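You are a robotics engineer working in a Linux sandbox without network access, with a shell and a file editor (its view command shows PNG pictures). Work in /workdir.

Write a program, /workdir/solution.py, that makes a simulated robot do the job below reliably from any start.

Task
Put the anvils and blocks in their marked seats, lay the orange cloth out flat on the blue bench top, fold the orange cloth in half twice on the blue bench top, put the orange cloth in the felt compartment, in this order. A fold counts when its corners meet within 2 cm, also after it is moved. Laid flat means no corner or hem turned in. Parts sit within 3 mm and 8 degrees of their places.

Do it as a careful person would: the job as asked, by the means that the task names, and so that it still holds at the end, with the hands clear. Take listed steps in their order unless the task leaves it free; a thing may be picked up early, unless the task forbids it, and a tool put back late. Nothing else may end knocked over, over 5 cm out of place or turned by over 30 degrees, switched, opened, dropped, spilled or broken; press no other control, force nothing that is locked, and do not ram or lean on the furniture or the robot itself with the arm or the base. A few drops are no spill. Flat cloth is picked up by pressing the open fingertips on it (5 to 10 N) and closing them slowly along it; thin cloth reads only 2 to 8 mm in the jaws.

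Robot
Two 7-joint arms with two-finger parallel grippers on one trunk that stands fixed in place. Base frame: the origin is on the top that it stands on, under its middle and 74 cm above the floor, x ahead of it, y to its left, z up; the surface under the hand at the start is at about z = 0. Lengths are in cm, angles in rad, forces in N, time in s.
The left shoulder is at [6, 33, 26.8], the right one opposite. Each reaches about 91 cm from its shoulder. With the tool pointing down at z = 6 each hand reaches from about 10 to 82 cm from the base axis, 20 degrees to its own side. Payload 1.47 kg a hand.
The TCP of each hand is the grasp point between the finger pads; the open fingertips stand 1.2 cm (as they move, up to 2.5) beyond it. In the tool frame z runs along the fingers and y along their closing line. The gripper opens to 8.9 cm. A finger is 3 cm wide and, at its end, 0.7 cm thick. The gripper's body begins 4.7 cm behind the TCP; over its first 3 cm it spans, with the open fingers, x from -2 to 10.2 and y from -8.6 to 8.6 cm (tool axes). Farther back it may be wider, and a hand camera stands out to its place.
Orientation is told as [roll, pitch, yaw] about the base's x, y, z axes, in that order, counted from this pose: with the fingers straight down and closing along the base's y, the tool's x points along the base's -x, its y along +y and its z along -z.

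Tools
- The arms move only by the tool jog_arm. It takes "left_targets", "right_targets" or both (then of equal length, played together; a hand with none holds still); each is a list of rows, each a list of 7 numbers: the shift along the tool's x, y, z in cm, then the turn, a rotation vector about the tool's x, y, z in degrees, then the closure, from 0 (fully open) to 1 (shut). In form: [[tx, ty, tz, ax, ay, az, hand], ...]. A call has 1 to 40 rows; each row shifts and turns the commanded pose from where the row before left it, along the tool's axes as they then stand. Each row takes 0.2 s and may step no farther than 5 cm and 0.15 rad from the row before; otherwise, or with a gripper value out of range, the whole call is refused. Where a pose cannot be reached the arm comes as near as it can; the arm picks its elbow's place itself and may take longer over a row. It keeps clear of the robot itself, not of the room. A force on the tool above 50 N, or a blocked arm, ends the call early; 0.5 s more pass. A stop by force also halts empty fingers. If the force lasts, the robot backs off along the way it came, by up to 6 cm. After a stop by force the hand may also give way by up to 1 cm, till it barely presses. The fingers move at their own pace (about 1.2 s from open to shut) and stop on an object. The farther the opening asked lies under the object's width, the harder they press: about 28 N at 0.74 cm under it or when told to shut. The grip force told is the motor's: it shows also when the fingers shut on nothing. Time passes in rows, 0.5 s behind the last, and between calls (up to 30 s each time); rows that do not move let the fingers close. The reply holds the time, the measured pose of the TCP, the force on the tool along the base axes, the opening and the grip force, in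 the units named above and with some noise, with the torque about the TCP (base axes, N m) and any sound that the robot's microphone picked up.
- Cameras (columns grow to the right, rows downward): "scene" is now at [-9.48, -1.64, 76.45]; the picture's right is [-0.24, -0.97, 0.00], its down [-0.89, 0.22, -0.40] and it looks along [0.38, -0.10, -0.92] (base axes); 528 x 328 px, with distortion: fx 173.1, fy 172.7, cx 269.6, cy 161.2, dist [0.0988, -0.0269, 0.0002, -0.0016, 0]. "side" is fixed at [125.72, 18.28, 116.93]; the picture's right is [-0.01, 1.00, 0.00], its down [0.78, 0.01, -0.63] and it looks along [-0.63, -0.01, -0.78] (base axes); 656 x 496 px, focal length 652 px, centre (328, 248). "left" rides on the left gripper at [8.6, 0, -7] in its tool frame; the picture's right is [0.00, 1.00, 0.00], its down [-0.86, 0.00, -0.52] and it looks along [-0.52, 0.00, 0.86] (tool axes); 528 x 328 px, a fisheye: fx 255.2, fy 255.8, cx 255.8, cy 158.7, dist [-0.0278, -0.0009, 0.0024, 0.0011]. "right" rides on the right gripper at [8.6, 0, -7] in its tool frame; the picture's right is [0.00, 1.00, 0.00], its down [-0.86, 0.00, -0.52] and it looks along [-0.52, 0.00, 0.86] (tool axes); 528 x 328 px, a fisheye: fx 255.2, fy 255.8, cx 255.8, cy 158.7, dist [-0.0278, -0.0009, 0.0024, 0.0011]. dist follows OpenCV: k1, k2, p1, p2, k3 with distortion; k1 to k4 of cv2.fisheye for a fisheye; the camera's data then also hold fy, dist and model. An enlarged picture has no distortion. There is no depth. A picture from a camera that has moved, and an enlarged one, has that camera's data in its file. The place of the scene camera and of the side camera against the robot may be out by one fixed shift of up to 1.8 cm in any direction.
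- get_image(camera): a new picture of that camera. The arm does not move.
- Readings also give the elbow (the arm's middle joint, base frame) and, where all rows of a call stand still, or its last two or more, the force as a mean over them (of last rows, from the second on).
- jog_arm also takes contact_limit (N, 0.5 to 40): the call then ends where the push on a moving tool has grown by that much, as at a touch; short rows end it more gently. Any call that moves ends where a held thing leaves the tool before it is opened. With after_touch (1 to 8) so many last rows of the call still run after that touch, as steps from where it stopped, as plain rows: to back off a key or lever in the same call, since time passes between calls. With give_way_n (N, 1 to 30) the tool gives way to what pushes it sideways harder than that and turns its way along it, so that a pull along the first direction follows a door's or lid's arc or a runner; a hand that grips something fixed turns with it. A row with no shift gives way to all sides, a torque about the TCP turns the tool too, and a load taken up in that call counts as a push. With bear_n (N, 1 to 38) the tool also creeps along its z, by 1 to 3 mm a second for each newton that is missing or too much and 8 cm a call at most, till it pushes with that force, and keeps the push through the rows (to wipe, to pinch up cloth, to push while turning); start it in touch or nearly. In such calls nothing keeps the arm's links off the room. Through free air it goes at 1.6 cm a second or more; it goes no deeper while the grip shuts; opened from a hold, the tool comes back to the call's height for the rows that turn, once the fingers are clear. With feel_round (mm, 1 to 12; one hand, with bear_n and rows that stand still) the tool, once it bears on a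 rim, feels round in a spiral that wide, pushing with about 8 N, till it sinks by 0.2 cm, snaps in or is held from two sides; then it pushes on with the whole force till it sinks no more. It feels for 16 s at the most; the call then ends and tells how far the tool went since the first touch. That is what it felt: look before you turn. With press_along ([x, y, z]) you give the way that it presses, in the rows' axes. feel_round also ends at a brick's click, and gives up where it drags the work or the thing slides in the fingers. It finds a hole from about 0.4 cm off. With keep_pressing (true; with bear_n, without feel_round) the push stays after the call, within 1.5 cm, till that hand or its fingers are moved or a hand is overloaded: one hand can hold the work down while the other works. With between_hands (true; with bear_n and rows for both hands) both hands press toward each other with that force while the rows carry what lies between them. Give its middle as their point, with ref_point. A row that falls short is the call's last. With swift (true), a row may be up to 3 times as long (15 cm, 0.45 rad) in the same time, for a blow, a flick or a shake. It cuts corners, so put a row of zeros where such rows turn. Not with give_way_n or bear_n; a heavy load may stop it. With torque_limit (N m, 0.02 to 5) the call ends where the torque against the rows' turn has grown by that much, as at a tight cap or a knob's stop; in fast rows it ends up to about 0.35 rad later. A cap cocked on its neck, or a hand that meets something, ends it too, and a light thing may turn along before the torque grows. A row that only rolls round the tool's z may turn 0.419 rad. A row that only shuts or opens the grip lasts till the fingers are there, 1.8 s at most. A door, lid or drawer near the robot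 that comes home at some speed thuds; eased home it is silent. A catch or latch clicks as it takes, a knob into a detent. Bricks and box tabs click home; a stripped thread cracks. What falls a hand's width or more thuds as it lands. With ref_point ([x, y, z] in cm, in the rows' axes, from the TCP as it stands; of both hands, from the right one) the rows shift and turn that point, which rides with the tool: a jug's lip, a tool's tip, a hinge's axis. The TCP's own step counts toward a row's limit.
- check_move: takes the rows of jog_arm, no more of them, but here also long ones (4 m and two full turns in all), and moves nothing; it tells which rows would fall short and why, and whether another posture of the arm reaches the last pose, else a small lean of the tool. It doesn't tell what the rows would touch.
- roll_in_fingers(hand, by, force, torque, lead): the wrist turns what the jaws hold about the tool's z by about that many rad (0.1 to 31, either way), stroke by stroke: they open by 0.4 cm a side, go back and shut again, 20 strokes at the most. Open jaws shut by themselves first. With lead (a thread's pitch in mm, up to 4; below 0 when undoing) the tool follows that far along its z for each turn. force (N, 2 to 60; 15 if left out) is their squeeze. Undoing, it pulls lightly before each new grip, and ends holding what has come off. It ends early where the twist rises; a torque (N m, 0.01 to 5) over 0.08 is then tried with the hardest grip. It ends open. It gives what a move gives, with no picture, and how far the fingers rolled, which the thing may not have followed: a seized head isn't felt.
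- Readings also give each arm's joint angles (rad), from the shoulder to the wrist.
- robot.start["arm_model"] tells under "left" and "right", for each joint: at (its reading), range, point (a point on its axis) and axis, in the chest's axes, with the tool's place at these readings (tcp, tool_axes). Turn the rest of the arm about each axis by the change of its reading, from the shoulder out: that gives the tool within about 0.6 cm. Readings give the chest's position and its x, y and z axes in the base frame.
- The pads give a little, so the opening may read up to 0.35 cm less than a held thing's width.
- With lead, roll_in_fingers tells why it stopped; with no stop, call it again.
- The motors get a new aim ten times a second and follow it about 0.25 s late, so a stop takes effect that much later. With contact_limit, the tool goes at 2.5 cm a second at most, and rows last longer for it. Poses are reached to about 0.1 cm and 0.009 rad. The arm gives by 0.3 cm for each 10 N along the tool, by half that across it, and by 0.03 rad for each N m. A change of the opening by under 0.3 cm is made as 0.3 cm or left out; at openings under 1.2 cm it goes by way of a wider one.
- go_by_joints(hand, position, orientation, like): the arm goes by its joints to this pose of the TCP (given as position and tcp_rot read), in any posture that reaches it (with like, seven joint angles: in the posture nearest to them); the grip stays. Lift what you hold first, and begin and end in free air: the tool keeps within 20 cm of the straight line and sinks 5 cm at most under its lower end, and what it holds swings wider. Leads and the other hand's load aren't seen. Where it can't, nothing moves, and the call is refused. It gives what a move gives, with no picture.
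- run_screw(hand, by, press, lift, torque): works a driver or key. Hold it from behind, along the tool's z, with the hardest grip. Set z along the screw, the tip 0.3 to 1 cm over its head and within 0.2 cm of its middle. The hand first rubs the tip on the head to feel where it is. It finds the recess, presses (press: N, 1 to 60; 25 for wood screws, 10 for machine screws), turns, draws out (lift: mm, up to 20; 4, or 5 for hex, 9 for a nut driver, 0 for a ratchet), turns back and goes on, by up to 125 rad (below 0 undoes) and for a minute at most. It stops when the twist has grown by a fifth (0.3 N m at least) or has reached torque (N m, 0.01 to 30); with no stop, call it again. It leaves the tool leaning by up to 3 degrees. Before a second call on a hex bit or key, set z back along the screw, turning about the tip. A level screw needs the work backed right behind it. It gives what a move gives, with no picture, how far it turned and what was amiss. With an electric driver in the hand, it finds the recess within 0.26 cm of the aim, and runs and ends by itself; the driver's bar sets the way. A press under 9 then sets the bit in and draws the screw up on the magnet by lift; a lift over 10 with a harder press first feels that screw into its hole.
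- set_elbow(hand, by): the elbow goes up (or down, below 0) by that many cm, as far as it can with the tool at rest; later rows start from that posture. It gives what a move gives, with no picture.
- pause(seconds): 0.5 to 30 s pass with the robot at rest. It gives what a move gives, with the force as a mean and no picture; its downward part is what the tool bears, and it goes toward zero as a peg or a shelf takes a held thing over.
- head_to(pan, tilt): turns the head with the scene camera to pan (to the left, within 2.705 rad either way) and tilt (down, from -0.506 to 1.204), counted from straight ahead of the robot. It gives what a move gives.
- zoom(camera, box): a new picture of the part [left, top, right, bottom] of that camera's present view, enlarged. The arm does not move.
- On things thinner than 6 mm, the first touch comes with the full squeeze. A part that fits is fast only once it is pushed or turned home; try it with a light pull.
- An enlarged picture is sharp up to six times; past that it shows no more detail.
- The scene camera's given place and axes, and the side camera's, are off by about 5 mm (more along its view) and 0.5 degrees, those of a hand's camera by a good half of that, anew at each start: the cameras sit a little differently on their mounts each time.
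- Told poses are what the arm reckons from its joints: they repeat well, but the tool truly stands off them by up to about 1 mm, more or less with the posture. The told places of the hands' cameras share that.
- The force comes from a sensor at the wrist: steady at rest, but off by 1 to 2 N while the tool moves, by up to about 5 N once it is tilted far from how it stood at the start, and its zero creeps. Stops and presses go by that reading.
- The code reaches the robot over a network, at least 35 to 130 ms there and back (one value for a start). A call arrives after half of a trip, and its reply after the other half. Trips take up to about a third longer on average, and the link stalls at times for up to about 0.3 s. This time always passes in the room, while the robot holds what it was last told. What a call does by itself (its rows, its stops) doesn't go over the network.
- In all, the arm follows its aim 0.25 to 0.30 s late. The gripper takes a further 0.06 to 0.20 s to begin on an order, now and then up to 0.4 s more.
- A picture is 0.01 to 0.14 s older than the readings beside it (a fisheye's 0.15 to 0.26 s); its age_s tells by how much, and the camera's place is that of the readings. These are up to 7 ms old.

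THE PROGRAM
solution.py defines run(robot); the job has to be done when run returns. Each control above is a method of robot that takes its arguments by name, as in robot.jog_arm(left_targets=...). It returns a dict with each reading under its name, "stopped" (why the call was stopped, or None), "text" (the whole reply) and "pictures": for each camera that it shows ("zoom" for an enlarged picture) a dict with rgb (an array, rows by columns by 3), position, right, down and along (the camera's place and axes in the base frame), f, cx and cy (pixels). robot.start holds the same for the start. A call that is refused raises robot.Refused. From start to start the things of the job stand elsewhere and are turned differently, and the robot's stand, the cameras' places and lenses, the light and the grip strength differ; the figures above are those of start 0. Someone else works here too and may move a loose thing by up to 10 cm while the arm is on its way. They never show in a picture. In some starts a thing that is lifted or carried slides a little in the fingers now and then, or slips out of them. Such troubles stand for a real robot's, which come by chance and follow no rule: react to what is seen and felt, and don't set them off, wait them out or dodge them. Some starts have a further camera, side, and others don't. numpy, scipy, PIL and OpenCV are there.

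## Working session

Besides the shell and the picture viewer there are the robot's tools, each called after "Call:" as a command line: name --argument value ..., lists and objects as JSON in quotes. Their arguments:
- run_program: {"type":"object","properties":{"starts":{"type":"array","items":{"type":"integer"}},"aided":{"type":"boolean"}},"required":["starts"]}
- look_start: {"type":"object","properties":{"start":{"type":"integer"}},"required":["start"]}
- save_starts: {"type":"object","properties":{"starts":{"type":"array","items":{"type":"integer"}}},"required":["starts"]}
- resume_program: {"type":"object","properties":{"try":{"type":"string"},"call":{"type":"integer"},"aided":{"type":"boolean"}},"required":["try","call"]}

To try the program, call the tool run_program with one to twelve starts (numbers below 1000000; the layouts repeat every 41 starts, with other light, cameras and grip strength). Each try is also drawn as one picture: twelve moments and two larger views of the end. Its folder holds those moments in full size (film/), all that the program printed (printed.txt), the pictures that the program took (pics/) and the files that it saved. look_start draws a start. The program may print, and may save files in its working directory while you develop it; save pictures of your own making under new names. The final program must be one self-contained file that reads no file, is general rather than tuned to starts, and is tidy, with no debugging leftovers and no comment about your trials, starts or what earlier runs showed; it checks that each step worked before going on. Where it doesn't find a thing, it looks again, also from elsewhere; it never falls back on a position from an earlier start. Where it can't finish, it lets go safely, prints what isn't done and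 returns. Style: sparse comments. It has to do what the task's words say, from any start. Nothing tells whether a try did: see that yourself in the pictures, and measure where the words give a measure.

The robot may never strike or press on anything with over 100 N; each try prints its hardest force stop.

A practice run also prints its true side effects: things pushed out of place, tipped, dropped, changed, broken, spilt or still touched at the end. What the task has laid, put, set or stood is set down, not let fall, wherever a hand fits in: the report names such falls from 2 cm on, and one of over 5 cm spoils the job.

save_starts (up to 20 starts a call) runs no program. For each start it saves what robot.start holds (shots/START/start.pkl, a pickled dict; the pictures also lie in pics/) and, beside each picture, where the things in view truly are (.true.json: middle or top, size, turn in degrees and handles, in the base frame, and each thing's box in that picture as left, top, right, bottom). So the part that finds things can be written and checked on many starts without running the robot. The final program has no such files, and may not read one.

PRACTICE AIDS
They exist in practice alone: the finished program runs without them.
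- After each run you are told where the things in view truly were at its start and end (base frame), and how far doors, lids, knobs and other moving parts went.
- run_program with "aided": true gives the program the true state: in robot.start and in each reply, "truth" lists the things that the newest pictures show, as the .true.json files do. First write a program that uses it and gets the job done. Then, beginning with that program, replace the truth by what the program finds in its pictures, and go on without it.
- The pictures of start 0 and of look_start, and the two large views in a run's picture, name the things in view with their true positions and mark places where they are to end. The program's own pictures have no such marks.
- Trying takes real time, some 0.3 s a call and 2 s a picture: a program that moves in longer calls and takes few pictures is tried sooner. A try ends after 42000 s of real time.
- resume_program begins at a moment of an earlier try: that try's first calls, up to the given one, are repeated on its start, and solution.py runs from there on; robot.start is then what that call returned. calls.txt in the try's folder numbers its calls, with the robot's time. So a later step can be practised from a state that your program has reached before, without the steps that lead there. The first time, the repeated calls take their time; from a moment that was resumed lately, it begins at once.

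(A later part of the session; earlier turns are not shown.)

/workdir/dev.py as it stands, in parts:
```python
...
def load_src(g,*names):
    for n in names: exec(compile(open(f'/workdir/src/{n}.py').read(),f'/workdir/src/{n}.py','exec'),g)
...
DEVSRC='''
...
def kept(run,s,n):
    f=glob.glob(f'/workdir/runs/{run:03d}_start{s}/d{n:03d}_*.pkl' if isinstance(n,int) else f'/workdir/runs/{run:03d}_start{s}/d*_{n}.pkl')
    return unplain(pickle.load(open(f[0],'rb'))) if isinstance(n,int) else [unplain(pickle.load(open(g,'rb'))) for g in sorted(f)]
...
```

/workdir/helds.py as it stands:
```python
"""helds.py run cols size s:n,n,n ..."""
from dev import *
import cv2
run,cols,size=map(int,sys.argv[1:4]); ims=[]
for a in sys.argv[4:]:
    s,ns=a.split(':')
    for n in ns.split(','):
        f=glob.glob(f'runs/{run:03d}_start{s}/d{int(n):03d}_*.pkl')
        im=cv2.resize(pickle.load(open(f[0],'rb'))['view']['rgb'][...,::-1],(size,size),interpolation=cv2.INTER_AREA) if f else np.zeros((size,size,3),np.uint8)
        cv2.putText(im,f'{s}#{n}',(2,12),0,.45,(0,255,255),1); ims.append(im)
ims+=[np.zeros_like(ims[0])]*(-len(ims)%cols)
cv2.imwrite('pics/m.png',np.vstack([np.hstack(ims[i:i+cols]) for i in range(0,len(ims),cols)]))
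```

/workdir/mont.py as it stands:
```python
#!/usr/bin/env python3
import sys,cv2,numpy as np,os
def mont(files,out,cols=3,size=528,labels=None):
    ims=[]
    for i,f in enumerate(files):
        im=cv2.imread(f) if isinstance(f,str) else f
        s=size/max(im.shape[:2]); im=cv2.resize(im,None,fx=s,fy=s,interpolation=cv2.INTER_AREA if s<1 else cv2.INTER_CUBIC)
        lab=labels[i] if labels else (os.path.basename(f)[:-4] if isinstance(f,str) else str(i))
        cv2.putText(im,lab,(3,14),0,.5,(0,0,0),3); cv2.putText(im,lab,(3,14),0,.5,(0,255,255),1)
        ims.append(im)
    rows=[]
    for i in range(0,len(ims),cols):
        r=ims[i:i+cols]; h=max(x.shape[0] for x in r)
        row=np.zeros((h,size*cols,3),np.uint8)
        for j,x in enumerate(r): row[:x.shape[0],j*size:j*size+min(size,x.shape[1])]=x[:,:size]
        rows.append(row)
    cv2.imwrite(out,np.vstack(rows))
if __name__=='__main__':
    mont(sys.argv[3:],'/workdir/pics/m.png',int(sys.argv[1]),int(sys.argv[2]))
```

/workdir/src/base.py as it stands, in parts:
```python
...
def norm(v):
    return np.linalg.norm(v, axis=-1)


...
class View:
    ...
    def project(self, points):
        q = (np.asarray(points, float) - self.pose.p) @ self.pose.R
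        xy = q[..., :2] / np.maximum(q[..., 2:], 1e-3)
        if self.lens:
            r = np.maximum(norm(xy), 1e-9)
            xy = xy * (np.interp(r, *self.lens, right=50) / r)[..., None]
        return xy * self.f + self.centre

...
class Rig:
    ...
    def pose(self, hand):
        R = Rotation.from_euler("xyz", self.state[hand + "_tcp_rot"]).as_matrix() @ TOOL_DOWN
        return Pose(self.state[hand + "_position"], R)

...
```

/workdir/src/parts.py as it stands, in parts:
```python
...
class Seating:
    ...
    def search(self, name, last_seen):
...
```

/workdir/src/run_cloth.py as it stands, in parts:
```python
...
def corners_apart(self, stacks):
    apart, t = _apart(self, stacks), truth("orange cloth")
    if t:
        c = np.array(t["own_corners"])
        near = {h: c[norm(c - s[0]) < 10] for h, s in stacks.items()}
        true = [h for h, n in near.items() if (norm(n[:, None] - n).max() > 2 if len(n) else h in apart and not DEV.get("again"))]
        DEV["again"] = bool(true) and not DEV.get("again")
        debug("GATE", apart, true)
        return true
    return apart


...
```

View /workdir/pics/m.png

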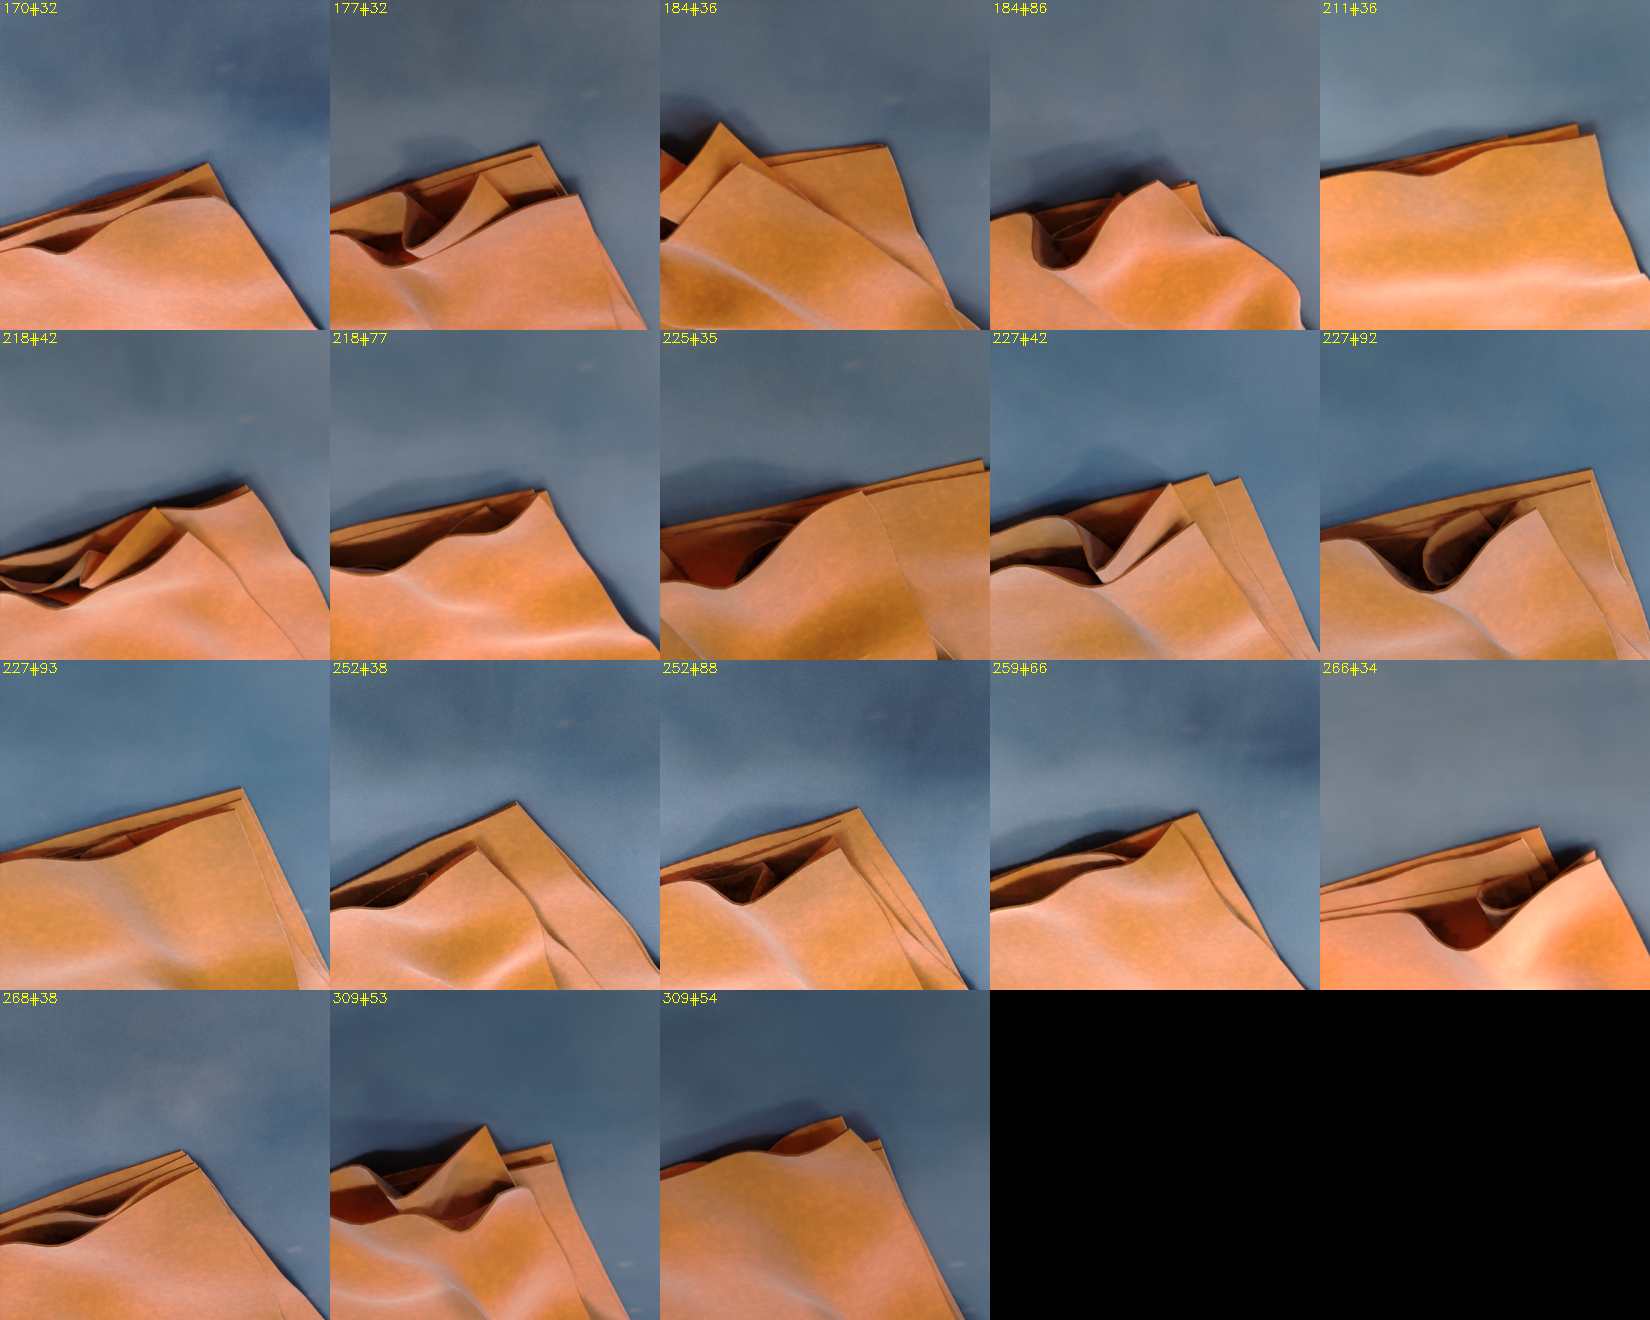

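```bash
cd /workdir; python helds.py 46 7 270 225:27,29,31,32,33,34,35 184:28,30,32,33,34,35,36 218:34,36,38,39,40,41,42 268:30,32,34,35,36,37,38 177:24,26,28,29,30,31,32; grep -v jog runs/046_start225/log.txt | sed -n '/ACT: f2/,/TROUBLE/p' | head -48 | cut -c1-260
```

```text
[198 708] ACT: f2
[203 714] down: {'left': (([-0.2, -0.1,  2.3]), ([ 0.01,  0.05, -0.01]))} [np.float64(-0.2)]
[207 727] slid: [-0.7  0.1  3. ]
[212 734] look: #20 485.61 [[15.2, 30.4, 15.3, 31.3], [0.2, 0.4, 0.6, 0.5], [1.7, 1.7, 1.9, 1.8]] ([[33.3, -25.5, 0.1], [33.6, -25.4, 0.2], [26.9, 4.5, 0.1], [26.9, 4.4, 0.1]], 1.8, 0.5)
[212 734] FOLDED: ('ERR', 0.24)
[212 734] steps: [0.14] 0.003187182
[212 734] edge: -26.35 [ 33.06 -25.89   0.  ] 12.28 15.76 5.19
[223 744] waiting: [-2.3  1.2 -0.5] [0.389, 1.072, -0.054, 1.429, 2.258, 0.855, -1.035] [-0.02 -0.01 -0.04]
[229 754] down: {'left': (([-0.9,  0. ,  2.9]), ([ 0.08,  0.02, -0.03]))} [np.float64(-0.1)]
[232 764] slid: [-0.8  0.   4.2]
[232 765] hand: #21 ([[34.3, -29.2, -1.5], [34.6, -30.4, -0.2], [28.2, -0.3, 0.1], [28.2, -0.4, 0.1]], 1.7, 0.5)
[235 780] clasped: 0.21 [-2.5  1.2  0.5]
[235 781] hand: #22 ([[34.4, -30.3, 0.9], [34.5, -30.3, 0.9], [28.2, -0.3, 0.1], [28.2, -0.4, 0.1]], 1.7, 0.5)
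[241 811] peek: #23 [ 32.67 -24.12   0.  ] ([[34.2, -23.0, 3.4], [34.3, -22.9, 3.2], [26.8, 6.4, 0.1], [26.7, 6.3, 0.1]], 3.5, 0.49)
[247 834] down: {'left': (([-0.2, -0.1,  2.6]), ([-0.07,  0.04, -0.03]))} [np.float64(-0.1)]
[249 846] closed: 3.10 [(0.0, 6.3)]
[250 852] pinched: [0.0] [0.06]
[252 860] down: {'left': (([-0.7, -0.1,  2.8]), ([-0.03, -0.01, -0.01]))} [np.float64(0.1)]
[255 874] hand: #24
[258 887] down: {'left': (([-1.7,  0.5,  3.1]), ([-0.05, -0.02, -0.04]))} [np.float64(-0.1)]
[260 899] closed: 3.50 [(0.0, 5.3)]
[262 905] pinched: [0.0] [0.08]
[264 913] down: {'left': (([ 0.4, -0.1,  1.9]), ([-0.02,  0.01, -0.02]))} [np.float64(-0.2)]
[267 927] hand: #25
[270 940] down: {'left': (([-0.9,  0.3,  3.1]), ([ 0.06, -0.05, -0.01]))} [np.float64(0.1)]
[272 951] closed: 3.40 [(0.21, 6.1)]
[274 957] pinched: [0.21] [0.0]
[274 958] hand: #26
[278 984] peek: #27 [0.21, 0.21] ([[32.7, -8.5, 14.1], [32.6, -8.5, 13.8], [29.5, 6.7, 0.1], [29.4, 6.7, 0.1]], 14.1, 0.28)
[278 985] corner: #28 left [28.64  6.71  0.  ] -0.22 -2.62 0.77 0.12 ([[32.7, -8.5, 14.1], [32.6, -8.5, 13.8], [29.5, 6.7, 0.1], [29.4, 6.7, 0.1]], 14.1, 0.28)
[283 1007] peek: #29 [0.21, 0.21] ([[32.2, 2.5, 7.2], [32.2, 2.1, 6.8], [28.8, 7.9, 0.1], [28.7, 7.8, 0.1]], 7.2, 0.26)
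[283 1008] corner: #30 right [28.51  7.75  0.  ] 1.05 -0.09 0.30 0.18 ([[32.2, 2.5, 7.2], [32.2, 2.1, 6.8], [28.8, 7.9, 0.1], [28.7, 7.8, 0.1]], 7.2, 0.26)
[286 1026] peek: #31 [0.21, 0.21] ([[30.2, 7.9, 3.4], [30.4, 7.4, 3.2], [28.6, 12.0, 0.1], [28.1, 11.3, 0.1]], 3.7, 0.26)
[286 1027] hand: #32
[290 1050] peek: #33 [-1.5 -1.2  4.6] [0.  2.6 1.7] ([[30.4, 7.9, 2.9], [30.5, 7.3, 2.7], [29.3, 12.3, 0.1], [28.9, 11.7, 0.1]], 3.3, 0.26)
[293 1066] joints: [1.042, 0.552, 0.005, 1.998, 0.539, -0.065, -2.068] [-18.47  -2.06  49.  ] [-0.682, 0.412, 0.599, 2.244, -0.412, 0.59, -0.349]
[295 1070] peek: #34 ([[29.1, 8.3, 0.4], [29.5, 7.2, 0.6], [29.5, 12.4, 0.2], [29.1, 11.7, 0.1]], 3.1, 0.26)
[299 1074] front: #35 right 1 SPREAD 0.00 ('ERR', 5.25) ([[29.1, 8.3, 0.4], [29.5, 7.2, 0.6], [29.5, 12.4, 0.2], [29.1, 11.7, 0.1]], 3.1, 0.26)
[299 1074] GATE: [] ['right']
[299 1074] ACT: i [29.32  7.17  0.44]
[306 1086] down: {'right': (([-0.1,  0.2,  2.7]), ([-0.04,  0.02, -0.01]))} [np.float64(-0.3)]
[313 1098] front: #36 right 1 SPREAD 0.00 ('ERR', 5.53) ([[28.8, 8.6, 0.6], [29.4, 6.9, 0.4], [29.5, 12.4, 0.1], [29.1, 11.7, 0.1]], 2.9, 0.26)
[313 1098] GATE: [] ['right']
[313 1098] TROUBLE: the cloth's corners do not meet
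[739 2541] ACT: f2
[744 2551] down: {'left': (([-0.7, -0.2,  3.3]), ([-0.  ,  0.1 , -0.02]))} [np.float64(-0.1)]
[748 2564] slid: [-0.6 -0.3  4.1]
[753 2571] look: #78 497.73 [[31.4, 15.1, 31.7, 15.0], [0.6, 0.3, 0.4, 0.1], [2.0, 1.8, 1.8, 1.7]] ([[32.8, -25.8, 0.1], [33.3, -25.1, 0.6], [27.3, 5.3, 0.5], [26.8, 4.6, 0.4]], 1.5, 0.52)
```

View /workdir/pics/m.png

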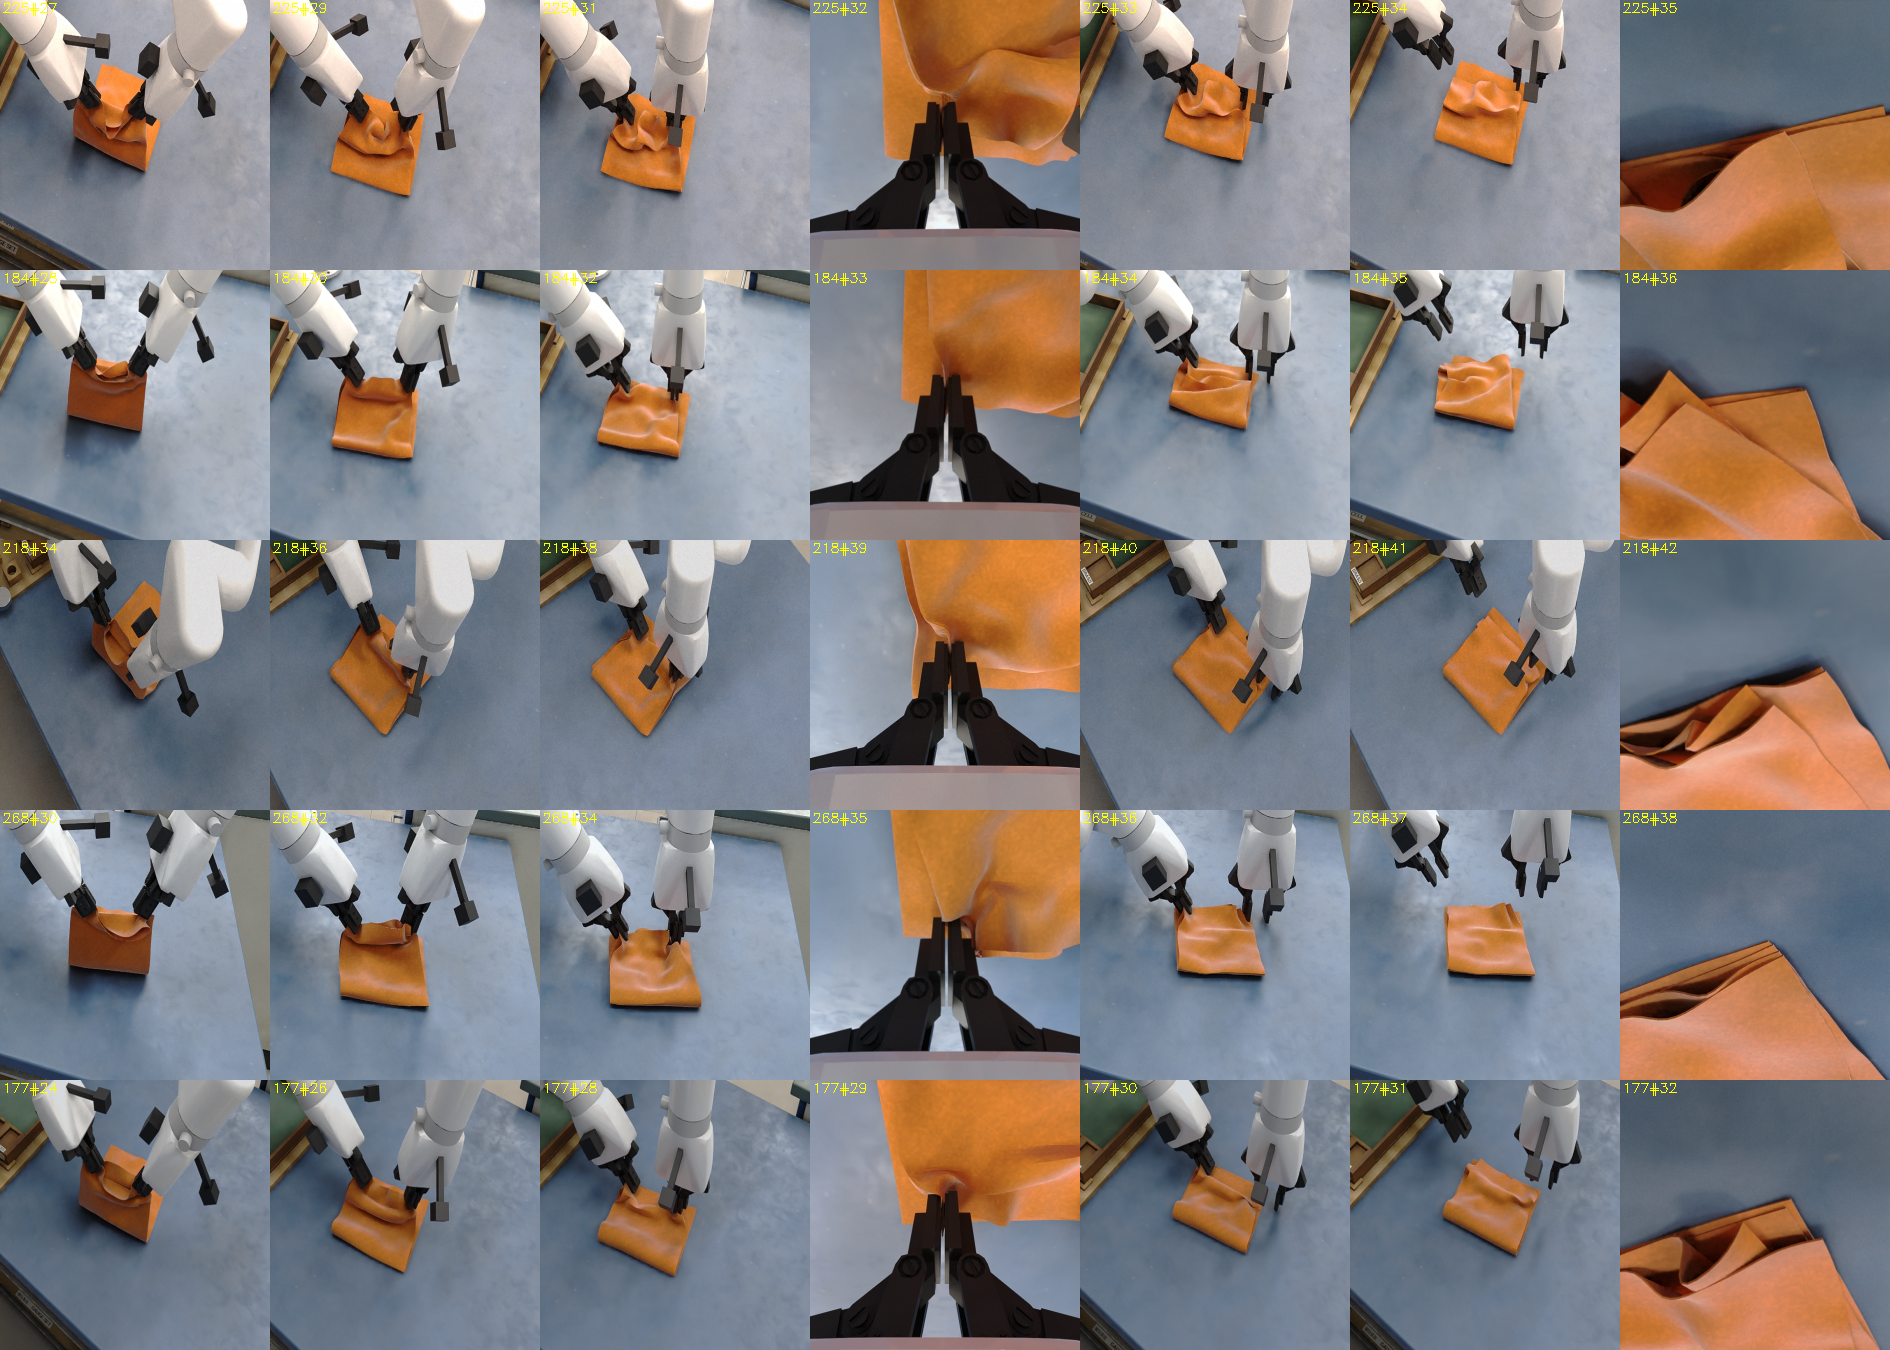

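```bash
cd /workdir; cat > t30.py <<'EOF'
"""t30.py runs : fold-2 flip, true corners per stage in the strip frame (along, forward), relative to the far pair at the start"""
import sys,glob,re,ast
import numpy as np
np.set_printoptions(precision=1,suppress=True,linewidth=250)
for run in sys.argv[1].split(','):
  for f in sorted(glob.glob(f'runs/{int(run):03d}_start*/log.txt'),key=lambda f:int(re.search(r'start(\d+)',f)[1])):
    L=[l.split('] ',1)[1].strip() for l in open(f)]
    s=re.search(r'start(\d+)',f)[1]
    for i,l in enumerate(L):
        if l=='ACT: f2':
            P=[];n=0;seen=[]
            for t in L[i+1:]:
                if t.startswith('ACT') or t.startswith('TROUBLE'): break
                if t.startswith('edge'): ang=np.radians(float(t.split()[-3]))
                if t.startswith('pinched'): n+=1
                m=re.search(r'\((\[\[.*\]\])',t)
                if t.startswith('peek') and m: P.append((re.search(r'#(\d+)',t)[1],np.array(ast.literal_eval(m[1]))))
                if t.startswith('corner'): seen.append(t.split(']')[1].split('(')[0].strip())
            if len(P)<6: continue
            R=np.array([[np.cos(ang),np.sin(ang),0],[-np.sin(ang),np.cos(ang),0],[0,0,1]])
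            c=P[0][1]; o=np.argsort(c[:,1]); held,far=o[:2],o[2:]
            held=held[np.argsort(c[held,2])]; 
            z=c[far].mean(0)*[1,1,0]
            print(f'{s}#{P[0][0]} pinch{n} held0',((c[held].mean(0)-z)@R.T),'pair',((c[held[1]]-c[held[0]])@R.T),'farpair',((c[far[1]]-c[far[0]])@R.T),seen)
            print('    far moved ',*[((p[far].mean(0)-z)@R.T)[:2] for _,p in P[1:]])
            print('    held-far  ',*[((p[held].mean(0)-p[far].mean(0))@R.T) for _,p in P[1:]],' pair',(P[-1][1][held[1]]-P[-1][1][held[0]])@R.T)
EOF
python t30.py 46,43
```

```text
170#22 pinch1 held0 [  1.6 -31.    3.2] pair [-0.  -0.7  0.2] farpair [-0.4  0.5 -0.1] ['0.44 -1.20 0.48 0.09', '0.17 0.15 0.37 0.00']
    far moved  [1.4 0. ] [1.4 0. ] [ 1.1 -0.1] [ 1.6 -0.1] [ 1.7 -0.2]
    held-far   [  1.8 -16.5  15.1] [ 2.3 -4.6  7.5] [1.5 0.1 3. ] [1.  0.1 2.4] [0.1 1.  0.4]  pair [-0.4  0.1 -0.9]
177#22 pinch1 held0 [  2.1 -30.2   3.5] pair [-0.1  0.1  0.2] farpair [-0.2  0.5 -0.1] ['0.19 0.07 0.03 0.00', '0.01 0.42 0.15 0.04']
    far moved  [ 0.2 -0. ] [0.3 0. ] [0.3 0.6] [0.2 0.7] [0.7 0.9]
    held-far   [  3.3 -16.   13.8] [ 2.2 -5.   6.9] [ 1.3 -1.2  3.1] [ 1.5 -1.2  3. ] [ 0.8 -0.6  0.4]  pair [-1.8 -2.2 -0.3]
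184#26 pinch1 held0 [  1.9 -30.1   3.7] pair [ 0.1 -1.2  0.1] farpair [ 0.1  0.2 -0.1] ['0.79 0.17 1.30 0.14', '-0.27 0.09 0.58 0.17']
    far moved  [0.7 0.1] [0.7 0.2] [0.9 2. ] [1.5 1.9] [0.9 1.7]
    held-far   [  2.2 -16.3  15.2] [ 1.5 -5.1  7.8] [ 0.6 -2.9  3.6] [ 0.2 -2.7  3. ] [-2.3 -3.4  0.6]  pair [-0.8 -0.3 -0.8]
184#74 pinch3 held0 [  1.5 -29.4   3.8] pair [-0.2  0.1  0. ] farpair [-0.2  0.5  0. ] ['-0.64 -3.07 0.61 0.19', '-0.39 0.12 0.26 0.08']
    far moved  [ 3.5 -0.9] [ 3.3 -1.3] [ 3.  -1.6] [ 4.4 -1.4] [ 4.9 -1.1]
    held-far   [ -1.5 -15.2  14.8] [ 1.8 -5.4  7.9] [ 1.  -1.4  3.5] [-0.2 -1.7  3. ] [-1.3 -1.1  0.8]  pair [-0.4  1.3  0.5]
211#25 pinch2 held0 [  1.3 -30.3   3.5] pair [-0.2  0.1  0.1] farpair [0.5 0.4 0.5] ['0.39 -2.37 0.74 0.08', '-0.83 -0.24 0.89 0.55']
    far moved  [ 3.2 -0.1] [ 3.1 -0.2] [3.  0.1] [2.8 0.2] [2.8 0.1]
    held-far   [ -0.1 -15.6  15.2] [ 1.3 -3.8  7.5] [ 0.9 -0.5  3.2] [ 1.1 -0.6  2.5] [0.2 1.9 0.2]  pair [0.1 0.4 0.5]
218#32 pinch1 held0 [  1.8 -30.4   3.1] pair [-0.3 -0.1  0.6] farpair [-0.6  0.1  0.2] ['1.17 0.87 1.28 0.46', '-0.42 -0.66 0.26 0.09']
    far moved  [ 0.1 -0. ] [0.  0.3] [0.3 2.2] [1.  2.2] [0.9 2. ]
    held-far   [  3.2 -16.1  13.5] [ 1.7 -4.4  6.6] [ 1.3 -2.5  2.9] [ 0.7 -2.4  2. ] [ 0.  -2.3  0.3]  pair [-0.6 -0.8 -0.8]
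218#65 pinch3 held0 [  1.6 -30.2   3.5] pair [-0.   0.4  0.1] farpair [0.3 0.4 0. ] ['0.11 -1.45 1.45 0.66', '-0.37 -0.11 0.84 0.59']
    far moved  [ 2.  -0.5] [ 2.  -0.5] [ 1.9 -0.4] [ 2.1 -0.4] [ 2.5 -0.1]
    held-far   [  0.9 -15.7  13.9] [ 1.6 -4.7  7.2] [ 0.9 -0.8  3.3] [ 0.7 -0.9  2.6] [-0.4 -0.7  0.4]  pair [ 0.3 -1.7 -0.4]
225#23 pinch3 held0 [  1.1 -30.2   3.3] pair [-0.1 -0.1  0.2] farpair [0.1 0.1 0. ] ['-0.22 -2.62 0.77 0.12', '1.05 -0.09 0.30 0.18']
    far moved  [ 2.7 -0.2] [2.3 1. ] [2.7 4.8] [3.5 5. ] [3.7 5. ]
    held-far   [ -0.1 -15.5  13.8] [ 2.2 -6.2  6.9] [ 1.1 -4.3  3.2] [ 0.4 -4.6  2.7] [-0.9 -4.2  0.3]  pair [-0.2  1.2 -0.2]
227#32 pinch1 held0 [  1.7 -30.2   3.3] pair [-0.7 -0.8  1. ] farpair [-0.   0.9 -0.1] ['0.80 -0.73 0.59 0.00', '-0.11 -0.04 0.26 0.08']
    far moved  [ 0.9 -0.2] [ 0.9 -0.2] [0.7 0.5] [1.3 0.8] [1.7 1.1]
    held-far   [  1.9 -16.2  14.5] [ 1.9 -5.1  7.2] [ 1.6 -1.5  3.1] [ 1.2 -1.8  2.8] [ 0.1 -1.3  0.4]  pair [-1.1 -0.3 -0.6]
227#80 pinch3 held0 [  1.3 -29.7   3.5] pair [-0.3  1.1  0.3] farpair [-0.3  0.4 -0.1] ['-0.17 -1.61 0.60 0.15', '0.01 0.08 0.46 0.19']
    far moved  [ 1.7 -0.2] [ 1.6 -0.3] [1.6 1.3] [2.2 1.5] [2.5 1.6]
    held-far   [  0.6 -15.9  14.8] [ 1.7 -5.4  7.4] [ 1.1 -2.7  3.4] [ 0.6 -2.8  2.8] [-0.2 -1.7  0.4]  pair [-0.1  0.5  0.6]
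252#26 pinch3 held0 [  1.4 -30.1   3.5] pair [-0.4  0.6  0.2] farpair [-0.1  0.1  0.1] ['0.54 -1.28 0.63 0.00', '-0.16 0.06 0.36 0.22']
    far moved  [ 1.6 -0.2] [ 1.4 -0. ] [0.1 0.4] [0.8 0.2] [1.1 0.2]
    held-far   [  0.7 -16.3  13.4] [ 1.6 -5.6  6.9] [ 2.3 -1.9  3.3] [ 1.8 -1.7  2.6] [ 0.8 -1.6  0.5]  pair [-0.3  0.1  0.4]
252#76 pinch3 held0 [  1.6 -30.    3. ] pair [-0.4  0.9  0.5] farpair [-0.4  0.6 -0.1] ['0.66 -1.97 0.56 0.13', '0.20 0.01 0.45 0.00']
    far moved  [2.3 0.4] [2.2 0.4] [2.  0.7] [2.1 0.7] [2.2 0.7]
    held-far   [  0.4 -16.6  13.2] [ 1.9 -5.4  6.6] [ 1.5 -1.2  2.9] [ 1.5 -1.2  2.5] [ 0.4 -0.6  0.5]  pair [-0.2  0.4  0.7]
259#56 pinch1 held0 [  1.9 -29.2   2.8] pair [-0.9 -1.3  1.1] farpair [-0.2  0.5  0.2] ['1.59 -0.94 0.71 0.06', '-0.31 0.02 0.78 0.09']
    far moved  [1.5 0.9] [1.5 0.9] [0.9 0.9] [1.8 1. ] [1.9 1.1]
    held-far   [  0.9 -17.3  13.4] [ 1.5 -5.8  6.6] [ 1.8 -1.8  2.4] [ 0.9 -1.9  1.6] [ 0.3 -1.2  0.5]  pair [-1.2  1.4 -0.7]
266#22 pinch3 held0 [  1.1 -30.6   3.4] pair [-0.5  0.8  0.4] farpair [-0.3  0.5 -0.2] ['-0.92 -2.75 0.53 0.16', '-0.20 0.14 0.23 0.00']
    far moved  [ 2.5 -1.2] [ 2.3 -1.6] [ 2.2 -1.8] [ 1.9 -2.2] [ 3.2 -1.6]
    held-far   [  0.3 -14.9  15.2] [ 2.1 -4.5  7.7] [ 1.4 -0.2  3.2] [1.7 0.1 2.6] [1.4 1.5 0.2]  pair [-0.3  0.2  0.6]
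268#28 pinch1 held0 [  1.4 -30.2   3.2] pair [-0.3  0.6  0.1] farpair [1.1 0.1 0.1] ['0.63 -1.94 1.31 2.26', '0.14 -1.52 0.49 0.00']
    far moved  [ 1.8 -0.4] [ 2.  -0.2] [ 1.5 -0.3] [ 1.5 -0.4] [ 1.6 -0.4]
    held-far   [  0.8 -15.9  14.7] [-0.  -5.2  7.3] [ 1.4 -0.8  3. ] [ 1.4 -0.6  2.4] [0.5 0.1 0.1]  pair [ 0.2 -0.   0.1]
309#43 pinch1 held0 [  1.6 -29.8   3.2] pair [-0.2 -1.4  0.3] farpair [-0.4  0.1 -0.1] ['0.08 -0.94 0.68 0.00', '-0.20 -0.04 0.29 0.09']
    far moved  [ 1.5 -0.4] [ 1.5 -0.4] [1.5 0.6] [2.1 0.5] [2.4 0.7]
    held-far   [  1.1 -15.8  14.5] [ 1.5 -5.4  7.2] [ 1.  -2.3  3.1] [ 0.6 -2.2  2.2] [-1.2 -1.3  0.7]  pair [-1.   0.2 -1.7]
44#53 pinch1 held0 [  1.6 -29.3   3.7] pair [-0.1  0.1  0.2] farpair [0.1 0.3 0.1] ['0.73 0.13 0.63 0.14', '-0.55 0.05 0.15 0.00']
    far moved  [ 0.1 -0. ] [ 0.1 -0. ] [0.  0.1] [0.2 0.5] [0.9 0.7]
    held-far   [  2.  -15.6  16.7] [ 1.6 -4.  10. ] [ 1.2 -1.9  3.6] [ 1.4 -2.2  3. ] [ 0.3 -0.4  0.7]  pair [-1.  -0.8  0. ]
48#64 pinch1 held0 [  1.7 -30.3   3.4] pair [-0.1 -0.1  0.3] farpair [-0.6  0.5  0.1] ['0.94 -0.31 0.78 0.00', '-0.49 0.20 0.34 0.23']
    far moved  [ 0.7 -0.1] [ 0.6 -0. ] [0.7 0.1] [0.5 0.6] [0.8 0.5]
    held-far   [  2.4 -15.7  16.9] [ 2.  -3.3  9.9] [ 1.1 -0.8  3.4] [ 1.2 -1.2  2.8] [ 0.2 -0.2  0.2]  pair [-1.5 -1.8  0. ]
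95#19 pinch1 held0 [  1.8 -29.4   3.5] pair [-0.  -0.1  0.1] farpair [0.1 0.1 0. ] ['-0.03 0.11 0.40 0.00', '0.67 0.22 0.43 0.14']
    far moved  [0.3 0. ] [0.4 0.6] [-0.2  0.6] [0.3 0.5] [0.9 0.7]
    held-far   [  2.2 -15.6  17.5] [ 1.5 -5.  10. ] [ 1.6 -1.4  3.6] [ 1.4 -1.4  3. ] [ 0.3 -0.5  0.2]  pair [-0.6 -0.3 -0.1]
111#28 pinch1 held0 [  1.1 -30.4   3.6] pair [-0.1 -0.5  0.2] farpair [ 0.3 -0.1  0. ] ['1.04 -0.46 0.69 0.11', '-0.30 -0.08 0.36 0.00']
    far moved  [ 0.6 -0.1] [ 0.6 -0.1] [ 0.4 -0.5] [ 1.1 -0.4] [ 1.8 -0.6]
    held-far   [  1.5 -16.3  16.9] [ 1.4 -4.1 10. ] [ 1.3 -0.9  3.5] [ 0.9 -1.1  3. ] [0.1 0.3 0.3]  pair [-1.  -1.5 -0.5]
129#28 pinch1 held0 [  2.3 -29.1   3.2] pair [-0.5 -0.1  0.8] farpair [ 0.5  0.2 -0.5] ['0.30 0.46 0.34 0.00', '-0.39 -0.28 0.46 0.12']
    far moved  [0.5 0.1] [0.5 0.2] [ 0.5 -0.5] [ 0.7 -0.4] [ 1.2 -0.4]
    held-far   [  2.6 -15.3  16.9] [ 1.8 -3.7  9.3] [ 1.5 -0.5  2.7] [ 1.6 -0.6  2.2] [0.9 0.1 0.2]  pair [-1.5 -0.3  0.3]
```

```bash
cd /workdir; cat > crop.py <<'EOF'
"""crop.py run cols size half s:n,n : pictures cropped round the cloth's true middle"""
from dev import *
load_src(globals(),"base","shapes","vision"); exec(DEVSRC)
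run,cols,size=map(int,sys.argv[1:4]); half=float(sys.argv[4]); ims=[]
for a in sys.argv[5:]:
    s,ns=a.split(':')
    for n in ns.split(','):
        d=kept(run,int(s),int(n)); v=d['view']; t=[t for t in d['truth'] if t['name']=='orange cloth'][0]
        T=np.array(t['own_corners']); c=(np.array(t['centre'])+T.mean(0))/2 if half>6 else T.mean(0)
        p=v.project(c); r=half*v.f[0]/norm(c-v.pose.p); k=size/2/r
        im=cv2.warpAffine(v.rgb[...,::-1],np.float32([[k,0,size/2-k*p[0]],[0,k,size/2-k*p[1]]]),(size,size),flags=cv2.INTER_CUBIC)
        for q in v.project(T): cv2.circle(im,tuple(np.int32((q-p)*k+size/2).tolist()),2,(255,255,255),-1)
        cv2.putText(im,f'{s}#{n}',(2,12),0,.45,(0,255,255),1); ims.append(im)
ims+=[np.zeros_like(ims[0])]*(-len(ims)%cols)
cv2.imwrite('pics/m.png',np.vstack([np.hstack(ims[i:i+cols]) for i in range(0,len(ims),cols)]))
EOF
python crop.py 46 6 310 11 227:34,36,38,40,41,43 252:30,32,34,36,37,39 252:80,82,84,86,87,89 170:24,26,28,30,31,33
```

```text
(no output)
```

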